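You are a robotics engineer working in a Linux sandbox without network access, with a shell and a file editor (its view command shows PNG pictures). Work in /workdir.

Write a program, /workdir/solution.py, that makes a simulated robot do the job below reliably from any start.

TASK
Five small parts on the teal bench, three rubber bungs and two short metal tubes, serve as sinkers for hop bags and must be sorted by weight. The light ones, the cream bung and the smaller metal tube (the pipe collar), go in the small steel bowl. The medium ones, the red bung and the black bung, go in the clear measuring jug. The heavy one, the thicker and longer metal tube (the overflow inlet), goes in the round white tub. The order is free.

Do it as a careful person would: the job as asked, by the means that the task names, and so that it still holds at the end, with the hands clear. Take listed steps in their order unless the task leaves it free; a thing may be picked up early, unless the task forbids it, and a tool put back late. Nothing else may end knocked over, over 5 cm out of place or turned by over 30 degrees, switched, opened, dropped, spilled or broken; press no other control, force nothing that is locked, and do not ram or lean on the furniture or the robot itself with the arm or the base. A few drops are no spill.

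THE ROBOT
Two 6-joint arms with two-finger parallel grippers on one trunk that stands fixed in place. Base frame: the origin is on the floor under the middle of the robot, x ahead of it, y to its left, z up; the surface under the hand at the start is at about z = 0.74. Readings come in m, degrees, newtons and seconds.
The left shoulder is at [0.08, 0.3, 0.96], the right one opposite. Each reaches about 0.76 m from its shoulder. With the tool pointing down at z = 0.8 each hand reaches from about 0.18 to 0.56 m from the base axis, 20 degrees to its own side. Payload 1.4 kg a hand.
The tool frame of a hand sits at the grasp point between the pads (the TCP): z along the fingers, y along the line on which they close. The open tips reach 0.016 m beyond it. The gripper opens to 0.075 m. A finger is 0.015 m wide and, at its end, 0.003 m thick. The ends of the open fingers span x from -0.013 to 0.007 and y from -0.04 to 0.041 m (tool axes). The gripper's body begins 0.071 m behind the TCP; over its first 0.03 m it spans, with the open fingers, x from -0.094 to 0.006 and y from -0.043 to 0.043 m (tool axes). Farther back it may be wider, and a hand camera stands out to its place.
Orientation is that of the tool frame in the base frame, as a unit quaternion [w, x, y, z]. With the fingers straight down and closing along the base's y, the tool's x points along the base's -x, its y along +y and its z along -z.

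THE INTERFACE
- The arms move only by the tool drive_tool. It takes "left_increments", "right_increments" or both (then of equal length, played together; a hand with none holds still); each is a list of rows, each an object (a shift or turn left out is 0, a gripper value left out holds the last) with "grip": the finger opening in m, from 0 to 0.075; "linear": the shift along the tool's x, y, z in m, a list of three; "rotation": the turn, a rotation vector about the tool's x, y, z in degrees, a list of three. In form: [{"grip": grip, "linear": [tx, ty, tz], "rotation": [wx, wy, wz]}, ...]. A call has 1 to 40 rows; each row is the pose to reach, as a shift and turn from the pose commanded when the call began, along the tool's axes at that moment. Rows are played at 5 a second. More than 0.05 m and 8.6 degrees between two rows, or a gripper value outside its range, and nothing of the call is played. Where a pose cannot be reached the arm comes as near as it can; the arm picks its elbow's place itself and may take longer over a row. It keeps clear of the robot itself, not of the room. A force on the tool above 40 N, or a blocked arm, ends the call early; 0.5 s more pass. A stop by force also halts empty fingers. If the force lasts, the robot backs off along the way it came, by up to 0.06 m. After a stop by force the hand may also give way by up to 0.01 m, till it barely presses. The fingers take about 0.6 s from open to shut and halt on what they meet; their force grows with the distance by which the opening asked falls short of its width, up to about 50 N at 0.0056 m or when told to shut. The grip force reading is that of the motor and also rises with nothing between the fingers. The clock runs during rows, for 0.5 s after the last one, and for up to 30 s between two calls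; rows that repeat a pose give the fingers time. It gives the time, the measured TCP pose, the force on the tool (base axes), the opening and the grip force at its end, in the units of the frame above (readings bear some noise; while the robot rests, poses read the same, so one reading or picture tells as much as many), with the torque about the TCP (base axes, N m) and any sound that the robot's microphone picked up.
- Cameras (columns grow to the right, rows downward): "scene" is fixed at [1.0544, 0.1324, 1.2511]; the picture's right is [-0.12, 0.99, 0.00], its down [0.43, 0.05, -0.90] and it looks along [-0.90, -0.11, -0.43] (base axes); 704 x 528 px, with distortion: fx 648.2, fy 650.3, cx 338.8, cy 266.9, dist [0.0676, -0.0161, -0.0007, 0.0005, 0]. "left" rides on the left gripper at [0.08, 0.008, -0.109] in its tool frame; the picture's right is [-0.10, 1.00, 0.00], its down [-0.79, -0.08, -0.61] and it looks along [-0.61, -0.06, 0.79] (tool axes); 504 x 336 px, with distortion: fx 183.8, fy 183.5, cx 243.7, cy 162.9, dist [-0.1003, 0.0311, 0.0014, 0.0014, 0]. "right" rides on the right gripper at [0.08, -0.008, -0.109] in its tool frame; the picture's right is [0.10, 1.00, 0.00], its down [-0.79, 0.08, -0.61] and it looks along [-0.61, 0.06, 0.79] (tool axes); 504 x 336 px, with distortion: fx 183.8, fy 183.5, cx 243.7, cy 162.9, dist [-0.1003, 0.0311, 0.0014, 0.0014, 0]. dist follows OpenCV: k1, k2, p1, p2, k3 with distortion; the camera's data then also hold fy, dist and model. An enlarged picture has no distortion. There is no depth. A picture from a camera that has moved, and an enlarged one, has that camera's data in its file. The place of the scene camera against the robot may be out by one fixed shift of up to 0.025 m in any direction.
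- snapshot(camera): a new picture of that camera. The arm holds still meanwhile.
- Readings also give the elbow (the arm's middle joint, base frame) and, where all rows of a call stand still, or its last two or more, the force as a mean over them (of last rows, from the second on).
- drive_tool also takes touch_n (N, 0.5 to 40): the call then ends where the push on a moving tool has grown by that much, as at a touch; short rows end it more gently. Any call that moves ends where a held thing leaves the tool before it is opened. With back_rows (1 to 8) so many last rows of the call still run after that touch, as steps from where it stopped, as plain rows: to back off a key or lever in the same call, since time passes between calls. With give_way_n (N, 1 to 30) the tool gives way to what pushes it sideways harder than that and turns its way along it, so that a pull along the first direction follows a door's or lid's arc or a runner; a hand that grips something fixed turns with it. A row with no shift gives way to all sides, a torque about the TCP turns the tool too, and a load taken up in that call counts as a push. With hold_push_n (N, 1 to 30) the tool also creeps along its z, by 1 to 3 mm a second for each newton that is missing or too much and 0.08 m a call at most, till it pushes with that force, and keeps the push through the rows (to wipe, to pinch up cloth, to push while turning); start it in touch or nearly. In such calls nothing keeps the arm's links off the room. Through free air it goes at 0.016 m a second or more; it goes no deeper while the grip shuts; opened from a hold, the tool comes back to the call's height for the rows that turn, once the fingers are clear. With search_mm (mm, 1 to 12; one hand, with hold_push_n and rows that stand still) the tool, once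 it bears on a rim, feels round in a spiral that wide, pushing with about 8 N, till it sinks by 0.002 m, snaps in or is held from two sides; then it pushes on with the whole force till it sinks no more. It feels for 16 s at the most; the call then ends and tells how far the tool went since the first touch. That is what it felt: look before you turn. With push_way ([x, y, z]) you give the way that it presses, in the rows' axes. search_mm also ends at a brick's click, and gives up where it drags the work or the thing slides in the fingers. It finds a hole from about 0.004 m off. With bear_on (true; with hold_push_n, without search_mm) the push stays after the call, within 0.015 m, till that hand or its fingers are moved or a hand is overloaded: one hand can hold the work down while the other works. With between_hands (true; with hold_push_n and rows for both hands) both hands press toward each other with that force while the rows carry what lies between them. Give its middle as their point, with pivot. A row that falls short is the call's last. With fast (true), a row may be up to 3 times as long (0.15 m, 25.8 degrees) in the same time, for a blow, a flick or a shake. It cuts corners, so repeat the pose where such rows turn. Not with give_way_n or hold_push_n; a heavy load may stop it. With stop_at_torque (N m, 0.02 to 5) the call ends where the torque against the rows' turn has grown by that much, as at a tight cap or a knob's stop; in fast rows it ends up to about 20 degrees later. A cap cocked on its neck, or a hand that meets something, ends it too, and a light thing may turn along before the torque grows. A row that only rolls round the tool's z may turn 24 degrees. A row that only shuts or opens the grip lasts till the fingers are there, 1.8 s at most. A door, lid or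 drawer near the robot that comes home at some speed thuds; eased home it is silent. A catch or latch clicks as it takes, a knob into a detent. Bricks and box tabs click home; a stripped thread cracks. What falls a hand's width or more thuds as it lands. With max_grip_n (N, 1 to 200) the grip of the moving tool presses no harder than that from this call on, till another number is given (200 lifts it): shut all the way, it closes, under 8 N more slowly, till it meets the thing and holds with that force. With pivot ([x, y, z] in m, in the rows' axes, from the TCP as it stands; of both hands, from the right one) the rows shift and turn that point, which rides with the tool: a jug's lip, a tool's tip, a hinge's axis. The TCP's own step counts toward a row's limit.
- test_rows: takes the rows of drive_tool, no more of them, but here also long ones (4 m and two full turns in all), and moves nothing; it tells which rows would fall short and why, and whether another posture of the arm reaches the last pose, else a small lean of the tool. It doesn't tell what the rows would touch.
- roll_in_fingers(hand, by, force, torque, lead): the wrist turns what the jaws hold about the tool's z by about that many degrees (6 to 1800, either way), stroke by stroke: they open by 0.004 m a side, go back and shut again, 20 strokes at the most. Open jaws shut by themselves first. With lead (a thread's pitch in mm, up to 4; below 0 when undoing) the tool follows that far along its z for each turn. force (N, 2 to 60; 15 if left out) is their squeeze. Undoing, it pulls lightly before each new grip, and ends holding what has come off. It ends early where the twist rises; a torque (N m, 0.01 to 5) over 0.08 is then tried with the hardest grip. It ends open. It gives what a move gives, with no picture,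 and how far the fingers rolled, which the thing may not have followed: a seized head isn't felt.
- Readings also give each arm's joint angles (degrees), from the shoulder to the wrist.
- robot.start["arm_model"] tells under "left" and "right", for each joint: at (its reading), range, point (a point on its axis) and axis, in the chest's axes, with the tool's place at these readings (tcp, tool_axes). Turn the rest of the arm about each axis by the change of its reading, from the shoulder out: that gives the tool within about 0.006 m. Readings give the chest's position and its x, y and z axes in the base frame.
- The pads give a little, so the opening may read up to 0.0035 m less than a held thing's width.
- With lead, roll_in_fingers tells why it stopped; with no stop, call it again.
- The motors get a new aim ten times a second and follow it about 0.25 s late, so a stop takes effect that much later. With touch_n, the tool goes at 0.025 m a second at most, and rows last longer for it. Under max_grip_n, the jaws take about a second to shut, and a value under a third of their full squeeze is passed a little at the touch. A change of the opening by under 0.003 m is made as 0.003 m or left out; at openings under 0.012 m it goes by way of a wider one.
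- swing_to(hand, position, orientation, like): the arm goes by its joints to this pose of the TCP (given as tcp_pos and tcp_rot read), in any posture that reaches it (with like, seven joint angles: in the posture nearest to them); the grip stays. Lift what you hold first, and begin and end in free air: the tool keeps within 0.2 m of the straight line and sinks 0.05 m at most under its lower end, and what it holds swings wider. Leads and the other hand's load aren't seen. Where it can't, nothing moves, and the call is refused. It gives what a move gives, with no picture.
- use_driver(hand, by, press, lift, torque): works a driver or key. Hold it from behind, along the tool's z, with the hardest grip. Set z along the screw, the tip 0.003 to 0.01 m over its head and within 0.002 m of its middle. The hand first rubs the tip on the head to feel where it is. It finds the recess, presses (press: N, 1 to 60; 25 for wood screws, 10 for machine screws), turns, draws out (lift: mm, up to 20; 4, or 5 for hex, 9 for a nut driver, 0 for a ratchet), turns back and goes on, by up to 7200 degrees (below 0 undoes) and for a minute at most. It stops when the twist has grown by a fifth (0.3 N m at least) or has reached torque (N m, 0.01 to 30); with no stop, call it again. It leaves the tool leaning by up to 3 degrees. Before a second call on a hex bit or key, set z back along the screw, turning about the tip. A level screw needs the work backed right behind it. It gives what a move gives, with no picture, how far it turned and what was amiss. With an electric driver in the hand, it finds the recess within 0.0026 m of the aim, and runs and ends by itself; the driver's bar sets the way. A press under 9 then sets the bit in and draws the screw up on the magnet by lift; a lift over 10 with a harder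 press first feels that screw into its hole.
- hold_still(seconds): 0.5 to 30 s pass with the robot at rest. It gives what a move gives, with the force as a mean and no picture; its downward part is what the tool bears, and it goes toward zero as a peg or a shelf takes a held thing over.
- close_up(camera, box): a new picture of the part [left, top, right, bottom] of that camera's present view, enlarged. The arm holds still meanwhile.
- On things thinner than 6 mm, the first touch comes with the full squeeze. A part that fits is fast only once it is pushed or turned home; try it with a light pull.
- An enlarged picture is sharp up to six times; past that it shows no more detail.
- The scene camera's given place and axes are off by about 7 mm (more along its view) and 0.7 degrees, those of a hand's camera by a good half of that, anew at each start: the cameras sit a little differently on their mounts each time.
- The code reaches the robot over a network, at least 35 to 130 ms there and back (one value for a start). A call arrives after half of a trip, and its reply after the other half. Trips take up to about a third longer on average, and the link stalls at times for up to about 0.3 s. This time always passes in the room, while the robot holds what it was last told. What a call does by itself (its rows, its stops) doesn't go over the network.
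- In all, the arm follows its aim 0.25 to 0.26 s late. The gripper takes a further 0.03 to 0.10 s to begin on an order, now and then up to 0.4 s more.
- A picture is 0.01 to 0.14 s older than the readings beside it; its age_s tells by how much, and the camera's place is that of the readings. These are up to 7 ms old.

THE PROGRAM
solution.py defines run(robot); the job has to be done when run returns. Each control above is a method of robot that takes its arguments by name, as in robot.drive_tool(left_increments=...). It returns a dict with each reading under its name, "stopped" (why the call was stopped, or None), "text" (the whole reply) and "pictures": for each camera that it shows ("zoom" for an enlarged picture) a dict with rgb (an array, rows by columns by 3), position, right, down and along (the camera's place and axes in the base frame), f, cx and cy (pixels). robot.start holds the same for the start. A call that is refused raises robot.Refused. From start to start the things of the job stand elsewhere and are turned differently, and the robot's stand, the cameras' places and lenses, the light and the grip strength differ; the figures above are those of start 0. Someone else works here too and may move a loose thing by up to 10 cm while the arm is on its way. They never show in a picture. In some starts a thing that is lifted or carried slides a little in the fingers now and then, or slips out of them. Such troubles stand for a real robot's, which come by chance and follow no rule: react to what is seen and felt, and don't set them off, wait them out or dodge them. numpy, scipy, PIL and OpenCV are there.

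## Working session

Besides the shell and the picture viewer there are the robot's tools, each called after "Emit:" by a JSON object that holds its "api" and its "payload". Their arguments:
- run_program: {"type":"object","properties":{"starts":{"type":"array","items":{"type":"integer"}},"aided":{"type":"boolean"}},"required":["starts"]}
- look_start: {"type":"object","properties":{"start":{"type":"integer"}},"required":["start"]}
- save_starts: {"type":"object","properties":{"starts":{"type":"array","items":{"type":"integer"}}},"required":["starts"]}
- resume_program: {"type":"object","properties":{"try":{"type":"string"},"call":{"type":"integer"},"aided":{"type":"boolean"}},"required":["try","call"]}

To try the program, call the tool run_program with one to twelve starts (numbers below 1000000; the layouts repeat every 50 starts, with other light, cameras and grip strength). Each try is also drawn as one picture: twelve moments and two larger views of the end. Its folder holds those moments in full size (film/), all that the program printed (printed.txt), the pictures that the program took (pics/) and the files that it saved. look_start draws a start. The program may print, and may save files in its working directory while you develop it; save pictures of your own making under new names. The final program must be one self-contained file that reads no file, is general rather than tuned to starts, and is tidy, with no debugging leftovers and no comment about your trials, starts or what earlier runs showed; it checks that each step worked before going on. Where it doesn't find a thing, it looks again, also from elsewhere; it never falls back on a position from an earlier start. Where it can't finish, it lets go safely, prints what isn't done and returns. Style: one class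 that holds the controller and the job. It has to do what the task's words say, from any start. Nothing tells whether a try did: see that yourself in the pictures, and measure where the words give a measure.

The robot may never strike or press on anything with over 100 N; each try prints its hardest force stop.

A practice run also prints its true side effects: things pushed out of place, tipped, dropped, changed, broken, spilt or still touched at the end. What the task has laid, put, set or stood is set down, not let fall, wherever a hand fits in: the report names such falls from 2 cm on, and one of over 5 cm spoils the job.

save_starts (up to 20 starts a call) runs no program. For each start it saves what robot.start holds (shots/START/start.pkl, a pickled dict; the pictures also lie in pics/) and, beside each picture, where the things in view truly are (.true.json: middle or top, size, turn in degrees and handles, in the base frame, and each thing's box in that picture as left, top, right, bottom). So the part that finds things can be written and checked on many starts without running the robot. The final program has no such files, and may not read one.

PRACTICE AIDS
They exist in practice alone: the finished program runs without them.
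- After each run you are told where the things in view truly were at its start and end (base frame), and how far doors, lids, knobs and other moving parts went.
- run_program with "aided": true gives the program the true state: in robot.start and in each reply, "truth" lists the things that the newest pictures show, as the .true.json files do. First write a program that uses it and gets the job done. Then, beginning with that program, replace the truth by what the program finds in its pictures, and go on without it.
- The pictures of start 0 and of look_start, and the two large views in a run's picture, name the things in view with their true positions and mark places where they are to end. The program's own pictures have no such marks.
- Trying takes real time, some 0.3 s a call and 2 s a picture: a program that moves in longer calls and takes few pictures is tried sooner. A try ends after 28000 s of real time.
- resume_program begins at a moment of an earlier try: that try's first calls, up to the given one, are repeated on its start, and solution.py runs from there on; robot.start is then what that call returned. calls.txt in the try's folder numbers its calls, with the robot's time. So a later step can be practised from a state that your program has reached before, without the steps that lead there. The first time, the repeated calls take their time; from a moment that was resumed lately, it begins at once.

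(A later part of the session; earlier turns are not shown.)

Emit:
{"api": "run_program", "payload": {"starts": [0,1,2,3,4,5], "aided": true}}

```text
start 0: the program ran to its end; ended at 318 s after 247 calls; force stops 0; side effects: none; picture: runs/011_start0/film.png
truly, at the start (base frame, m): pipe collar middle [0.31, 0.27, 0.749], turned -90.0 degrees; weighing bowl middle [0.445, 0.331, 0.763], turned -166.0 degrees; rubber bung middle [0.327, 0.199, 0.754], turned 122.0 degrees; rubber bung middle [0.197, -0.086, 0.754], turned -31.0 degrees; measuring jug middle [0.523, 0.073, 0.812], turned 100.0 degrees; rubber bung middle [0.272, 0.108, 0.754], turned 48.0 degrees; overflow inlet middle [0.3, -0.14, 0.753], turned -90.0 degrees; grist tub middle [0.478, -0.131, 0.783], turned -169.0 degrees; yeast glass middle [0.595, -0.31, 0.79], turned -90.0 degrees; teaspoon middle [0.47, -0.47, 0.747], turned -85.0 degrees; lid middle [0.625, -0.11, 0.829], turned -83.0 degrees; hop jar middle [0.625, -0.11, 0.786], turned -83.0 degrees; grain scoop middle [0.665, 0.13, 0.761], turned -87.0 degrees; lid middle [0.55, -0.64, 0.859], turned -102.0 degrees; malt jar middle [0.55, -0.64, 0.801], turned -102.0 degrees; beer bottle middle [0.78, -0.38, 0.853], turned -67.0 degrees
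truly, at the end (base frame, m): pipe collar middle [0.446, 0.342, 0.756], turned 88.0 degrees; weighing bowl middle [0.445, 0.331, 0.763], turned -166.0 degrees; rubber bung middle [0.442, 0.317, 0.761], turned 139.0 degrees; rubber bung middle [0.545, 0.057, 0.786], turned -68.0 degrees; measuring jug middle [0.523, 0.074, 0.812], turned 100.0 degrees; rubber bung middle [0.538, 0.054, 0.758], turned 61.0 degrees; overflow inlet middle [0.466, -0.138, 0.757], turned -76.0 degrees; grist tub middle [0.478, -0.131, 0.783], turned -169.0 degrees; teaspoon middle [0.47, -0.47, 0.747], turned -85.0 degrees; lid middle [0.55, -0.64, 0.859], turned -102.0 degrees; yeast glass middle [0.595, -0.31, 0.79], turned -90.0 degrees; malt jar middle [0.55, -0.64, 0.801], turned -102.0 degrees
truly, parts that move: kitchen scale tare button slides from 0 (shut) to 2 (open) mm: -0 at the start, -0 to -0 on the way, -0 at the end; dial turns from 0 (shut) to 355 (open) degrees: 0 at the start, 0 to 0 on the way, 0 at the end
calls 248 clock 317.9 cpu 49

start 1: the program ran to its end; ended at 274 s after 213 calls; force stops 0; side effects: none; picture: runs/011_start1/film.png
truly, at the start (base frame, m): pipe collar middle [0.41, 0.17, 0.749], turned -90.0 degrees; weighing bowl middle [0.515, 0.28, 0.763], turned -92.0 degrees; rubber bung middle [0.354, 0.027, 0.754], turned 31.0 degrees; rubber bung middle [0.323, -0.137, 0.754], turned -56.0 degrees; measuring jug middle [0.586, -0.045, 0.812], turned 67.0 degrees; rubber bung middle [0.421, -0.066, 0.754], turned 79.0 degrees; overflow inlet middle [0.4, -0.24, 0.753], turned -90.0 degrees; grist tub middle [0.538, -0.355, 0.783], turned 99.0 degrees; middle bench drawer middle [0.45, -0.29, 0.628], slid to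 0.0 (shut 0.0, open 0.34); left bench drawer middle [0.45, 0.16, 0.628], slid to 0.0 (shut 0.0, open 0.34); yeast glass middle [0.695, -0.41, 0.79], turned -90.0 degrees; lid middle [0.725, -0.21, 0.829], turned -83.0 degrees; hop jar middle [0.725, -0.21, 0.786], turned -83.0 degrees; teaspoon middle [0.57, -0.57, 0.747], turned -85.0 degrees; kitchen scale tare button middle [0.814, -0.225, 0.759], slid to -0.0 (shut 0.0, open 0.002)
truly, at the end (base frame, m): pipe collar middle [0.515, 0.261, 0.756], turned -90.0 degrees; weighing bowl middle [0.515, 0.28, 0.763], turned -92.0 degrees; rubber bung middle [0.516, 0.294, 0.761], turned 76.0 degrees; measuring jug middle [0.586, -0.044, 0.812], turned 67.0 degrees; rubber bung middle [0.497, -0.005, 0.754], turned 79.0 degrees; overflow inlet middle [0.537, -0.357, 0.757], turned -89.0 degrees; grist tub middle [0.538, -0.355, 0.783], turned 99.0 degrees; middle bench drawer middle [0.45, -0.29, 0.628], slid to 0.0 (shut 0.0, open 0.34); teaspoon middle [0.57, -0.57, 0.747], turned -85.0 degrees
truly, parts that move: middle bench drawer slides from 0 (shut) to 340 (open) mm: 0 at the start, 0 to 0 on the way, 0 at the end; left bench drawer slides from 0 (shut) to 340 (open) mm: 0 at the start, 0 to 0 on the way, 0 at the end; kitchen scale tare button slides from 0 (shut) to 2 (open) mm: -0 at the start, -0 to -0 on the way, -0 at the end
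Setback: the right hand finds no room.
Setback: no hand can get at the black bung.
Setback: no hand can get at the black bung.
Setback: no hand can get at the black bung.
Setback: no hand can get at the black bung.
Setback: no hand can get at the black bung.
Setback: no hand can get at the black bung.
Setback: no hand can get at the black bung.
Setback: no hand can get at the black bung.
Not done: the black bung is not in the measuring jug.
calls 214 clock 273.6 cpu 41

start 2: the program ran to its end; ended at 293 s after 227 calls; force stops 0; side effects: none; picture: runs/011_start2/film.png
truly, at the start (base frame, m): pipe collar middle [0.31, 0.22, 0.749], turned -90.0 degrees; weighing bowl middle [0.441, 0.352, 0.763], turned 132.0 degrees; rubber bung middle [0.385, 0.095, 0.754], turned 164.0 degrees; rubber bung middle [0.395, -0.13, 0.754], turned -79.0 degrees; measuring jug middle [0.474, -0.013, 0.812], turned 179.0 degrees; rubber bung middle [0.295, -0.078, 0.754], turned 74.0 degrees; overflow inlet middle [0.3, -0.19, 0.753], turned -90.0 degrees; grist tub middle [0.447, -0.301, 0.783], turned -4.0 degrees; yeast glass middle [0.595, -0.36, 0.79], turned -90.0 degrees; lid middle [0.625, -0.16, 0.829], turned -83.0 degrees; teaspoon middle [0.47, -0.52, 0.747], turned -85.0 degrees; hop jar middle [0.625, -0.16, 0.786], turned -83.0 degrees; kitchen scale tare button middle [0.714, -0.175, 0.759], slid to -0.0 (shut 0.0, open 0.002); grain scoop middle [0.665, 0.08, 0.761], turned -87.0 degrees; grain bowl middle [0.779, 0.351, 0.79], turned -75.0 degrees; beer bottle middle [0.78, -0.43, 0.853], turned -67.0 degrees
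truly, at the end (base frame, m): pipe collar middle [0.443, 0.343, 0.756], turned -75.0 degrees; weighing bowl middle [0.441, 0.352, 0.763], turned 132.0 degrees; rubber bung middle [0.436, 0.367, 0.761], turned 164.0 degrees; measuring jug middle [0.473, -0.013, 0.812], turned 179.0 degrees; overflow inlet middle [0.435, -0.303, 0.757], turned -90.0 degrees; grist tub middle [0.447, -0.301, 0.783], turned -4.0 degrees; teaspoon middle [0.47, -0.52, 0.747], turned -85.0 degrees; yeast glass middle [0.595, -0.36, 0.79], turned -90.0 degrees; malt jar middle [0.55, -0.69, 0.801], turned -102.0 degrees
truly, parts that move: kitchen scale tare button slides from 0 (shut) to 2 (open) mm: -0 at the start, -0 to -0 on the way, -0 at the end
calls 228 clock 292.9 cpu 41

start 3: the program ran to its end; ended at 278 s after 226 calls; force stops 0; side effects: none; picture: runs/011_start3/film.png
truly, at the start (base frame, m): pipe collar middle [0.36, 0.27, 0.749], turned -90.0 degrees; weighing bowl middle [0.49, 0.269, 0.763], turned -66.0 degrees; rubber bung middle [0.257, 0.236, 0.754], turned 122.0 degrees; rubber bung middle [0.351, -0.011, 0.754], turned 69.0 degrees; measuring jug middle [0.573, 0.037, 0.812], turned 84.0 degrees; rubber bung middle [0.304, 0.088, 0.754], turned 32.0 degrees; overflow inlet middle [0.35, -0.14, 0.753], turned -90.0 degrees; grist tub middle [0.52, -0.15, 0.783], turned -90.0 degrees; left bench drawer middle [0.4, 0.26, 0.628], slid to 0.0 (shut 0.0, open 0.34); yeast glass middle [0.645, -0.31, 0.79], turned -90.0 degrees; teaspoon middle [0.52, -0.47, 0.747], turned -85.0 degrees; lid middle [0.675, -0.11, 0.829], turned -83.0 degrees; hop jar middle [0.675, -0.11, 0.786], turned -83.0 degrees; crown cap middle [0.69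, -0.5, 0.743], turned -90.0 degrees; grain scoop middle [0.715, 0.13, 0.761], turned -87.0 degrees; lid middle [0.6, -0.64, 0.859], turned -102.0 degrees
truly, at the end (base frame, m): pipe collar middle [0.489, 0.251, 0.756], turned -92.0 degrees; weighing bowl middle [0.49, 0.269, 0.763], turned -66.0 degrees; rubber bung middle [0.491, 0.282, 0.761], turned 136.0 degrees; measuring jug middle [0.579, 0.04, 0.812], turned 85.0 degrees; overflow inlet middle [0.52, -0.153, 0.757], turned -75.0 degrees; grist tub middle [0.52, -0.15, 0.783], turned -90.0 degrees; teaspoon middle [0.52, -0.47, 0.747], turned -85.0 degrees; left bench drawer middle [0.4, 0.26, 0.628], slid to 0.0 (shut 0.0, open 0.34); malt jar middle [0.6, -0.64, 0.801], turned -102.0 degrees; yeast glass middle [0.645, -0.31, 0.79], turned -90.0 degrees
truly, parts that move: left bench drawer slides from 0 (shut) to 340 (open) mm: 0 at the start, 0 to 0 on the way, 0 at the end; kitchen scale tare button slides from 0 (shut) to 2 (open) mm: -0 at the start, -0 to -0 on the way, -0 at the end; right bench drawer slides from 0 (shut) to 340 (open) mm: 0 at the start, 0 to 0 on the way, 0 at the end; middle bench drawer slides from 0 (shut) to 340 (open) mm: 0 at the start, 0 to 0 on the way, 0 at the end
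calls 227 clock 278.2 cpu 39

start 4: the program ran to its end; ended at 285 s after 234 calls; force stops 0; side effects: none; picture: runs/011_start4/film.png
truly, at the start (base frame, m): pipe collar middle [0.36, 0.22, 0.749], turned -90.0 degrees; weighing bowl middle [0.438, 0.339, 0.763], turned 39.0 degrees; rubber bung middle [0.429, 0.101, 0.754], turned 155.0 degrees; rubber bung middle [0.24, -0.131, 0.754], turned -109.0 degrees; measuring jug middle [0.565, 0.057, 0.812], turned -101.0 degrees; rubber bung middle [0.244, -0.001, 0.754], turned 13.0 degrees; overflow inlet middle [0.35, -0.19, 0.753], turned -90.0 degrees; grist tub middle [0.473, -0.309, 0.783], turned 93.0 degrees; yeast glass middle [0.645, -0.36, 0.79], turned -90.0 degrees; teaspoon middle [0.52, -0.52, 0.747], turned -85.0 degrees; lid middle [0.675, -0.16, 0.829], turned -83.0 degrees; hop jar middle [0.675, -0.16, 0.786], turned -83.0 degrees; grain scoop middle [0.715, 0.08, 0.761], turned -87.0 degrees; kitchen scale tare button middle [0.764, -0.175, 0.759], slid to -0.0 (shut 0.0, open 0.002); lid middle [0.6, -0.69, 0.859], turned -102.0 degrees; grain bowl middle [0.829, 0.351, 0.79], turned -75.0 degrees
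truly, at the end (base frame, m): pipe collar middle [0.438, 0.348, 0.756], turned 89.0 degrees; weighing bowl middle [0.438, 0.339, 0.763], turned 39.0 degrees; rubber bung middle [0.437, 0.324, 0.761], turned -175.0 degrees; rubber bung middle [0.585, 0.05, 0.791], turned -80.0 degrees; measuring jug middle [0.566, 0.056, 0.812], turned -101.0 degrees; rubber bung middle [0.575, 0.07, 0.758], turned 52.0 degrees; overflow inlet middle [0.35, -0.19, 0.753], turned -90.0 degrees; grist tub middle [0.473, -0.309, 0.783], turned 93.0 degrees; teaspoon middle [0.52, -0.52, 0.747], turned -85.0 degrees; yeast glass middle [0.645, -0.36, 0.79], turned -90.0 degrees; lid middle [0.6, -0.69, 0.859], turned -102.0 degrees
truly, parts that move: kitchen scale tare button slides from 0 (shut) to 2 (open) mm: -0 at the start, -0 to -0 on the way, -0 at the end
Setback: no hand can get at the overflow inlet.
Setback: no hand can get at the overflow inlet.
Setback: no hand can get at the overflow inlet.
Setback: something keeps the hand out of the measuring jug.
Setback: no hand can get at the overflow inlet.
Setback: no hand can get at the overflow inlet.
Setback: no hand can get at the overflow inlet.
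Setback: no hand can get at the overflow inlet.
Setback: no hand can get at the overflow inlet.
Setback: no hand can get at the overflow inlet.
Not done: the overflow inlet is not in the white tub.
calls 235 clock 285.0 cpu 49

start 5: the program ran to its end; ended at 417 s after 348 calls; force stops 0; side effects: none; picture: runs/011_start5/film.png
truly, at the start (base frame, m): pipe collar middle [0.41, 0.17, 0.749], turned -90.0 degrees; weighing bowl middle [0.587, 0.228, 0.763], turned 162.0 degrees; rubber bung middle [0.409, 0.043, 0.754], turned 159.0 degrees; rubber bung middle [0.318, -0.156, 0.754], turned 177.0 degrees; measuring jug middle [0.583, -0.077, 0.812], turned 8.0 degrees; rubber bung middle [0.434, -0.122, 0.754], turned 48.0 degrees; overflow inlet middle [0.4, -0.24, 0.753], turned -90.0 degrees; grist tub middle [0.546, -0.284, 0.783], turned 104.0 degrees; yeast glass middle [0.695, -0.41, 0.79], turned -90.0 degrees; lid middle [0.725, -0.21, 0.829], turned -83.0 degrees; hop jar middle [0.725, -0.21, 0.786], turned -83.0 degrees; teaspoon middle [0.57, -0.57, 0.747], turned -85.0 degrees; crown cap middle [0.74, -0.54, 0.743], turned -90.0 degrees; kitchen scale tare button middle [0.814, -0.225, 0.759], slid to -0.0 (shut 0.0, open 0.002)
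truly, at the end (base frame, m): pipe collar middle [0.59, 0.208, 0.756], turned -76.0 degrees; weighing bowl middle [0.587, 0.228, 0.763], turned 162.0 degrees; rubber bung middle [0.591, 0.243, 0.761], turned 169.0 degrees; rubber bung middle [0.598, -0.065, 0.79], turned 110.0 degrees; measuring jug middle [0.584, -0.076, 0.812], turned 8.0 degrees; rubber bung middle [0.573, -0.077, 0.758], turned 46.0 degrees; overflow inlet middle [0.546, -0.287, 0.757], turned -90.0 degrees; grist tub middle [0.546, -0.284, 0.783], turned 104.0 degrees; middle bench drawer middle [0.45, -0.29, 0.628], slid to 0.0 (shut 0.0, open 0.34); teaspoon middle [0.57, -0.57, 0.747], turned -85.0 degrees
truly, parts that move: kitchen scale tare button slides from 0 (shut) to 2 (open) mm: -0 at the start, -0 to -0 on the way, -0 at the end; middle bench drawer slides from 0 (shut) to 340 (open) mm: 0 at the start, 0 to 0 on the way, 0 at the end; left bench drawer slides from 0 (shut) to 340 (open) mm: 0 at the start, 0 to 0 on the way, 0 at the end
Setback: something keeps the hand out of the steel bowl.
Setback: something keeps the hand out of the steel bowl.
calls 349 clock 416.7 cpu 70
```

```bash
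cd /workdir/runs; for s in 0 1 2 3 4 5; do echo "--- $s"; grep -E "truth|in hand|!!|SOUND|FREE|choose_arm" 011_start$s/trace.txt | grep -v "no hand can" | cut -c1-170; done
```

```text
--- 0
[ 40 t=  38.5] choose_arm === cream bung [0.327 0.199 0.   ] upright left pitch 15 (0.3s)
[ 51 t=  69.4]       truth cream bung [0.327, 0.199, 0.754] -> [0.359, 0.115, 0.754] 109.0 0
[ 72 t=  93.2]       in hand cream bung [ 3. -1.  0.] w 0.0311 [0.353, 0.117, 0.784] 2
[ 87 t= 112.5]       truth cream bung [0.442, 0.317, 0.765] -> [0.442, 0.317, 0.761] 139.0 0
[ 89 t= 113.9] choose_arm === pipe collar [ 0.309  0.27  -0.12 ] lying left pitch 15 (0.0s)
[107 t= 140.3]       in hand pipe collar [ 0. -0.  1.] w 0.017 [0.303, 0.271, 0.782] 91
[125 t= 161.8]       truth pipe collar [0.446, 0.359, 0.773] -> [0.446, 0.342, 0.756] 88.0 90
[127 t= 163.2] choose_arm === overflow inlet [ 0.301 -0.144 -0.171] lying right pitch 15 (0.0s)
[146 t= 190.4]       truth overflow inlet [0.3, -0.14, 0.753] -> [0.3, -0.143, 0.753] -91.0 90
[147 t= 192.0]       in hand overflow inlet [1. 0. 0.] w 0.0263 [0.294, -0.147, 0.79] 91
[162 t= 210.5]       truth overflow inlet [0.466, -0.138, 0.76] -> [0.466, -0.138, 0.757] -76.0 90
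[164 t= 212.2] choose_arm === black bung [0.272 0.107 0.   ] upright left pitch 15 (0.3s)
[185 t= 243.3]       in hand black bung [3. 1. 1.] w 0.0422 [0.268, 0.111, 0.786] 1
[198 t= 260.4]       in hand black bung [ 3. -2. -0.] w 0.0422 [0.534, 0.053, 0.854] 20
[204 t= 266.1]       truth black bung [0.535, 0.053, 0.856] -> [0.54, 0.05, 0.758] 63.0 0
[204 t= 266.1]    SOUND: ['heard: thud']
[206 t= 267.6] choose_arm === red bung [ 0.197 -0.09   0.   ] upright left pitch 15 (0.3s)
[223 t= 286.0] look l [ 0.195 -0.089  0.763  0.205 -0.033] stray 0.0mm 0.00 FREE | white.+1,-4 steel.-0,+1 measu.+1,-1 red.+0,-4 (0.2s)
[226 t= 290.2]       in hand red bung [0. 1. 1.] w 0.0363 [0.196, -0.083, 0.782] 2
[243 t= 311.9]       truth red bung [0.528, 0.058, 0.856] -> [0.545, 0.057, 0.786] -68.0 0
[243 t= 311.9]       truth black bung [0.54, 0.05, 0.758] -> [0.538, 0.054, 0.758] 61.0 0
--- 1
[ 40 t=  37.4] choose_arm === cream bung [0.354 0.026 0.   ] upright left pitch 15 (0.4s)
[ 57 t=  72.8]       in hand cream bung [2. 0. 1.] w 0.031 [0.35, 0.031, 0.782] 2
[ 72 t=  92.3]       truth cream bung [0.516, 0.294, 0.765] -> [0.516, 0.294, 0.761] 76.0 0
[ 74 t=  93.6] choose_arm === pipe collar [ 0.41   0.17  -1.128] lying left pitch 15 (0.0s)
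[ 92 t= 119.1]       in hand pipe collar [1. 1. 1.] w 0.017 [0.404, 0.173, 0.777] 92
[106 t= 136.0]       truth pipe collar [0.515, 0.251, 0.77] -> [0.515, 0.264, 0.756] -90.0 90
[107 t= 137.2]       truth pipe collar [0.515, 0.264, 0.756] -> [0.515, 0.261, 0.756] -90.0 90
[108 t= 137.2] choose_arm === overflow inlet [ 0.4   -0.243 -0.134] lying right pitch 15 (0.0s)
[128 t= 164.8]       truth overflow inlet [0.4, -0.24, 0.753] -> [0.4, -0.243, 0.753] -90.0 90
[129 t= 166.2]       in hand overflow inlet [1. 2. 1.] w 0.0262 [0.393, -0.244, 0.783] 92
[147 t= 186.4] choose_arm === black bung [ 0.421 -0.068  0.   ] upright right pitch 15 (0.3s)
[159 t= 204.8]       truth black bung [0.421, -0.066, 0.754] -> [0.497, -0.005, 0.754] 79.0 0
[166 t= 212.3] !! sort RuntimeError('the right hand finds no room')
[166 t= 212.3] choose_arm === red bung [ 0.322 -0.139  0.   ] upright right pitch 15 (0.3s)
[183 t= 236.9]       in hand red bung [-0.  1.  1.] w 0.037 [0.318, -0.141, 0.785] 1
[194 t= 250.9]       in hand red bung [2. 3. 3.] w 0.037 [0.586, -0.054, 0.855] 14
[209 t= 265.6]       truth red bung [0.586, -0.055, 0.855] -> [0.603, -0.061, 0.763] -53.0 82
--- 2
[ 40 t=  39.2] choose_arm === cream bung [0.386 0.095 0.   ] upright left pitch 15 (0.3s)
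[ 58 t=  74.7]       truth cream bung [0.385, 0.095, 0.754] -> [0.384, 0.098, 0.754] 164.0 0
[ 59 t=  76.0]       in hand cream bung [ 2.  1. -0.] w 0.0312 [0.381, 0.1, 0.785] 1
[ 74 t=  95.1]       truth cream bung [0.436, 0.367, 0.765] -> [0.436, 0.367, 0.761] 164.0 0
[ 76 t=  96.5] choose_arm === pipe collar [0.311 0.223 0.008] lying left pitch 15 (0.0s)
[ 93 t= 121.3]       truth pipe collar [0.31, 0.22, 0.749] -> [0.31, 0.223, 0.749] -90.0 90
[ 94 t= 122.7]       in hand pipe collar [1. 0. 1.] w 0.0172 [0.308, 0.224, 0.783] 90
[113 t= 145.0]       truth pipe collar [0.448, 0.326, 0.772] -> [0.443, 0.343, 0.756] -75.0 90
[115 t= 146.3] choose_arm === overflow inlet [ 0.3   -0.191  0.042] lying right pitch 15 (0.0s)
[133 t= 172.3]       truth overflow inlet [0.3, -0.19, 0.753] -> [0.3, -0.193, 0.753] -90.0 90
[134 t= 173.9]       in hand overflow inlet [0. 0. 1.] w 0.0265 [0.296, -0.195, 0.791] 91
[149 t= 191.8]       truth overflow inlet [0.435, -0.303, 0.759] -> [0.435, -0.303, 0.757] -90.0 90
[151 t= 193.6] choose_arm === black bung [ 0.295 -0.079  0.   ] upright right pitch 15 (0.3s)
[169 t= 219.9]       in hand black bung [-1.  0.  1.] w 0.0425 [0.292, -0.081, 0.787] 1
[184 t= 238.2]       truth black bung [0.499, -0.009, 0.854] -> [0.504, -0.007, 0.758] 59.0 0
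[186 t= 239.8] choose_arm === red bung [ 0.396 -0.131  0.   ] upright right pitch 15 (0.3s)
[204 t= 264.8]       in hand red bung [1. 0. 1.] w 0.0367 [0.39, -0.133, 0.827] 2
[222 t= 285.7]       truth red bung [0.49, -0.015, 0.849] -> [0.47, -0.023, 0.765] -61.0 92
--- 3
[ 40 t=  35.8] choose_arm === cream bung [0.257 0.239 0.   ] upright left pitch 15 (0.3s)
[ 56 t=  66.8]       truth cream bung [0.257, 0.236, 0.754] -> [0.257, 0.238, 0.754] 120.0 0
[ 57 t=  68.2]       in hand cream bung [ 1. -2.  1.] w 0.0308 [0.254, 0.239, 0.79] 1
[ 71 t=  85.0]       truth cream bung [0.49, 0.282, 0.765] -> [0.491, 0.282, 0.761] 136.0 0
[ 73 t=  86.3] choose_arm === pipe collar [0.362 0.273 1.026] lying left pitch 15 (0.0s)
[ 91 t= 111.4]       in hand pipe collar [ 2. -0.  1.] w 0.0171 [0.357, 0.272, 0.782] 91
[104 t= 126.9]       truth pipe collar [0.489, 0.241, 0.772] -> [0.489, 0.254, 0.756] -92.0 90
[105 t= 128.1]       truth pipe collar [0.489, 0.254, 0.756] -> [0.489, 0.251, 0.756] -92.0 90
[106 t= 128.1] choose_arm === overflow inlet [ 0.351 -0.142 -2.068] lying right pitch 15 (0.0s)
[126 t= 155.5]       truth overflow inlet [0.35, -0.14, 0.753] -> [0.35, -0.143, 0.753] -92.0 90
[127 t= 156.8]       in hand overflow inlet [ 2. -0.  1.] w 0.0266 [0.344, -0.146, 0.783] 91
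[146 t= 177.9] choose_arm === black bung [0.304 0.087 0.   ] upright right pitch 15 (0.3s)
[168 t= 206.9]       in hand black bung [ 0. -0.  1.] w 0.0422 [0.302, 0.083, 0.784] 1
[172 t= 212.3]       in hand black bung [0. 3. 1.] w 0.0422 [0.583, 0.032, 0.953] 25
[173 t= 212.3] look r [ 0.581  0.027  0.959 30.446 45.457] stray 0.3mm 0.08 FREE | white.+1,-4 steel*+1,+1 measu*+2,-2 red.+1,-0 (0.2s)
[187 t= 229.0]       truth measuring jug [0.573, 0.037, 0.812] -> [0.576, 0.039, 0.812] 85.0 0
[187 t= 229.0]       truth black bung [0.588, 0.031, 0.865] -> [0.583, 0.029, 0.758] 3.0 0
[187 t= 229.0]    SOUND: ['heard: thud']
[189 t= 230.3] look r [ 0.587  0.028  0.928 29.975 45.035] stray 0.6mm 0.14 FREE | white.+1,-4 steel*+2,+2 measu*-1,-4 red.+1,-0 (0.3s)
[189 t= 230.3] choose_arm === red bung [ 0.352 -0.011  0.   ] upright right pitch 15 (0.3s)
[207 t= 254.5]       in hand red bung [ 1. -1.  1.] w 0.0365 [0.348, -0.015, 0.783] 2
[211 t= 259.6]       in hand red bung [2. 3. 1.] w 0.0365 [0.589, 0.036, 0.952] 26
[212 t= 259.6] look r [ 0.586  0.031  0.959 30.524 45.921] stray 0.5mm 0.14 FREE | white.+1,-4 steel*+2,+2 measu*+1,-2 (0.3s)
[221 t= 270.9]       truth red bung [0.591, 0.034, 0.859] -> [0.594, 0.035, 0.786] 55.0 0
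[221 t= 270.9]       truth measuring jug [0.576, 0.039, 0.812] -> [0.579, 0.04, 0.812] 85.0 0
[221 t= 270.9]       truth black bung [0.583, 0.029, 0.758] -> [0.585, 0.03, 0.758] 3.0 0
--- 4
[ 40 t=  35.8] choose_arm === cream bung [0.43  0.101 0.   ] upright left pitch 15 (0.3s)
[ 58 t=  70.7]       in hand cream bung [ 1. -1.  1.] w 0.0314 [0.423, 0.104, 0.782] 2
[ 68 t=  83.6]       in hand cream bung [-2. -2.  1.] w 0.0314 [0.438, 0.324, 0.766] 0
[ 72 t=  87.7]       truth cream bung [0.437, 0.324, 0.766] -> [0.437, 0.324, 0.761] -175.0 0
[ 74 t=  89.0] choose_arm === pipe collar [ 0.359  0.221 -4.477] lying left pitch 15 (0.0s)
[ 93 t= 115.2]       in hand pipe collar [-1.  0.  2.] w 0.017 [0.355, 0.223, 0.781] 92
[109 t= 133.4]       truth pipe collar [0.438, 0.367, 0.771] -> [0.438, 0.348, 0.756] 89.0 90
[112 t= 136.3] choose_arm === black bung [ 0.244 -0.001  0.   ] upright left pitch 15 (0.3s)
[130 t= 161.2]       in hand black bung [2. 0. 0.] w 0.0423 [0.24, 0.005, 0.785] 1
[134 t= 167.1]       in hand black bung [ 0. -3.  1.] w 0.0423 [0.579, 0.062, 0.944] 20
[140 t= 170.4] !! sort RuntimeError('something keeps the hand out of the measuring jug')
[144 t= 176.8]       in hand black bung [ 0.  2. -0.] w 0.0423 [0.286, 0.033, 0.788] 0
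[157 t= 187.8]       truth black bung [0.285, 0.038, 0.756] -> [0.285, 0.038, 0.754] 38.0 0
[159 t= 189.1] choose_arm === black bung [0.284 0.035 0.   ] upright left pitch 15 (0.3s)
[177 t= 212.1]       in hand black bung [2. 1. 1.] w 0.0426 [0.281, 0.042, 0.784] 1
[192 t= 230.2]       truth black bung [0.574, 0.069, 0.859] -> [0.574, 0.07, 0.758] 52.0 0
[194 t= 231.4] choose_arm === red bung [ 0.24  -0.136  0.   ] upright left pitch 15 (0.3s)
[212 t= 256.9]       in hand red bung [ 4. -0.  0.] w 0.0366 [0.237, -0.126, 0.778] 2
[223 t= 270.7]       in hand red bung [ 2. -2.  0.] w 0.0366 [0.573, 0.067, 0.895] 20
[230 t= 278.6]       truth red bung [0.574, 0.067, 0.857] -> [0.585, 0.05, 0.791] -80.0 82
--- 5
[ 40 t=  36.0] choose_arm === cream bung [0.409 0.043 0.   ] upright left pitch 15.0 (0.4s)
[ 63 t=  77.6]       in hand cream bung [-0.  0. -0.] w 0.0312 [0.408, 0.045, 0.792] 0
[ 67 t=  83.3]       in hand cream bung [-1. -3.  1.] w 0.0312 [0.593, 0.237, 0.849] 2
[ 75 t=  90.9] !! sort RuntimeError('something keeps the hand out of the steel bowl')
[ 81 t=  99.7]       in hand cream bung [-0.  1.  1.] w 0.0312 [0.413, 0.046, 0.79] 1
[ 92 t= 109.5]       truth cream bung [0.413, 0.042, 0.758] -> [0.413, 0.042, 0.754] 153.0 0
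[ 95 t= 112.4] choose_arm === cream bung [0.413 0.041 0.   ] upright left pitch 15.0 (0.4s)
[112 t= 135.3]       in hand cream bung [1. 0. 0.] w 0.0312 [0.406, 0.047, 0.779] 2
[130 t= 158.4]       truth cream bung [0.591, 0.243, 0.765] -> [0.591, 0.243, 0.761] 169.0 0
[132 t= 159.7] choose_arm === pipe collar [ 0.41   0.171 -0.482] lying left pitch 15.0 (0.0s)
[150 t= 185.0]       in hand pipe collar [1. 1. 1.] w 0.0168 [0.406, 0.173, 0.779] 91
[154 t= 190.1]       in hand pipe collar [ 5. -3.  4.] w 0.0168 [0.57, 0.202, 0.836] 90
[156 t= 190.1]       truth pipe collar [0.571, 0.202, 0.837] -> [0.573, 0.201, 0.839] -119.0 89
[157 t= 193.4]       in hand pipe collar [ 1. -2.  1.] w 0.0168 [0.572, 0.202, 0.835] 89
[160 t= 194.5] !! sort RuntimeError('something keeps the hand out of the steel bowl')
[164 t= 200.1]       in hand pipe collar [0. 1. 1.] w 0.0168 [0.417, 0.17, 0.785] 91
[176 t= 210.8] choose_arm === pipe collar [  0.415   0.169 159.96 ] lying left pitch 15.0 (0.1s)
[193 t= 233.8]       in hand pipe collar [1. 1. 1.] w 0.017 [0.41, 0.172, 0.78] 91
[197 t= 238.5]       in hand pipe collar [10. -1.  8.] w 0.017 [0.569, 0.205, 0.831] 91
[198 t= 238.5] look l [ 0.57   0.206  0.848 -0.281 10.792] stray 0.0mm 0.00 FREE | white.-0,-8 steel*+9,+2 measu? black.+1,-4 red.-1,-3 overf.+4,-10 (0.5s)
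[199 t= 238.5]       truth pipe collar [0.569, 0.205, 0.831] -> [0.579, 0.204, 0.843] -90.0 89
[201 t= 241.9]       in hand pipe collar [2. 0. 2.] w 0.017 [0.588, 0.207, 0.822] 87
[212 t= 255.0]       truth pipe collar [0.59, 0.207, 0.774] -> [0.59, 0.208, 0.756] -76.0 90
[224 t= 266.6] choose_arm === overflow inlet [ 0.402 -0.246 -2.376] lying right pitch 15 (0.0s)
[244 t= 294.6]       in hand overflow inlet [-0.  3.  1.] w 0.026 [0.395, -0.241, 0.785] 91
[259 t= 312.0]       truth overflow inlet [0.546, -0.287, 0.76] -> [0.546, -0.287, 0.757] -90.0 90
[261 t= 313.6] choose_arm === black bung [ 0.434 -0.123  0.   ] upright right pitch 15 (0.3s)
[282 t= 340.2]       in hand black bung [1. 1. 1.] w 0.0426 [0.431, -0.125, 0.903] 2
[287 t= 344.1]       truth black bung [0.569, -0.074, 0.947] -> [0.57, -0.074, 0.949] 48.0 9
[288 t= 344.1]       truth black bung [0.57, -0.074, 0.949] -> [0.571, -0.074, 0.951] 48.0 9
[301 t= 359.4]       truth black bung [0.574, -0.076, 0.853] -> [0.574, -0.077, 0.758] 46.0 0
[303 t= 360.9] choose_arm === red bung [ 0.317 -0.157  0.   ] upright right pitch 15 (0.4s)
[320 t= 384.3]       in hand red bung [-1. -1.  1.] w 0.037 [0.315, -0.158, 0.788] 1
[324 t= 389.6]       in hand red bung [0. 2. 2.] w 0.037 [0.573, -0.078, 0.947] 10
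[344 t= 411.0]       truth red bung [0.574, -0.077, 0.853] -> [0.598, -0.065, 0.79] 110.0 92
```

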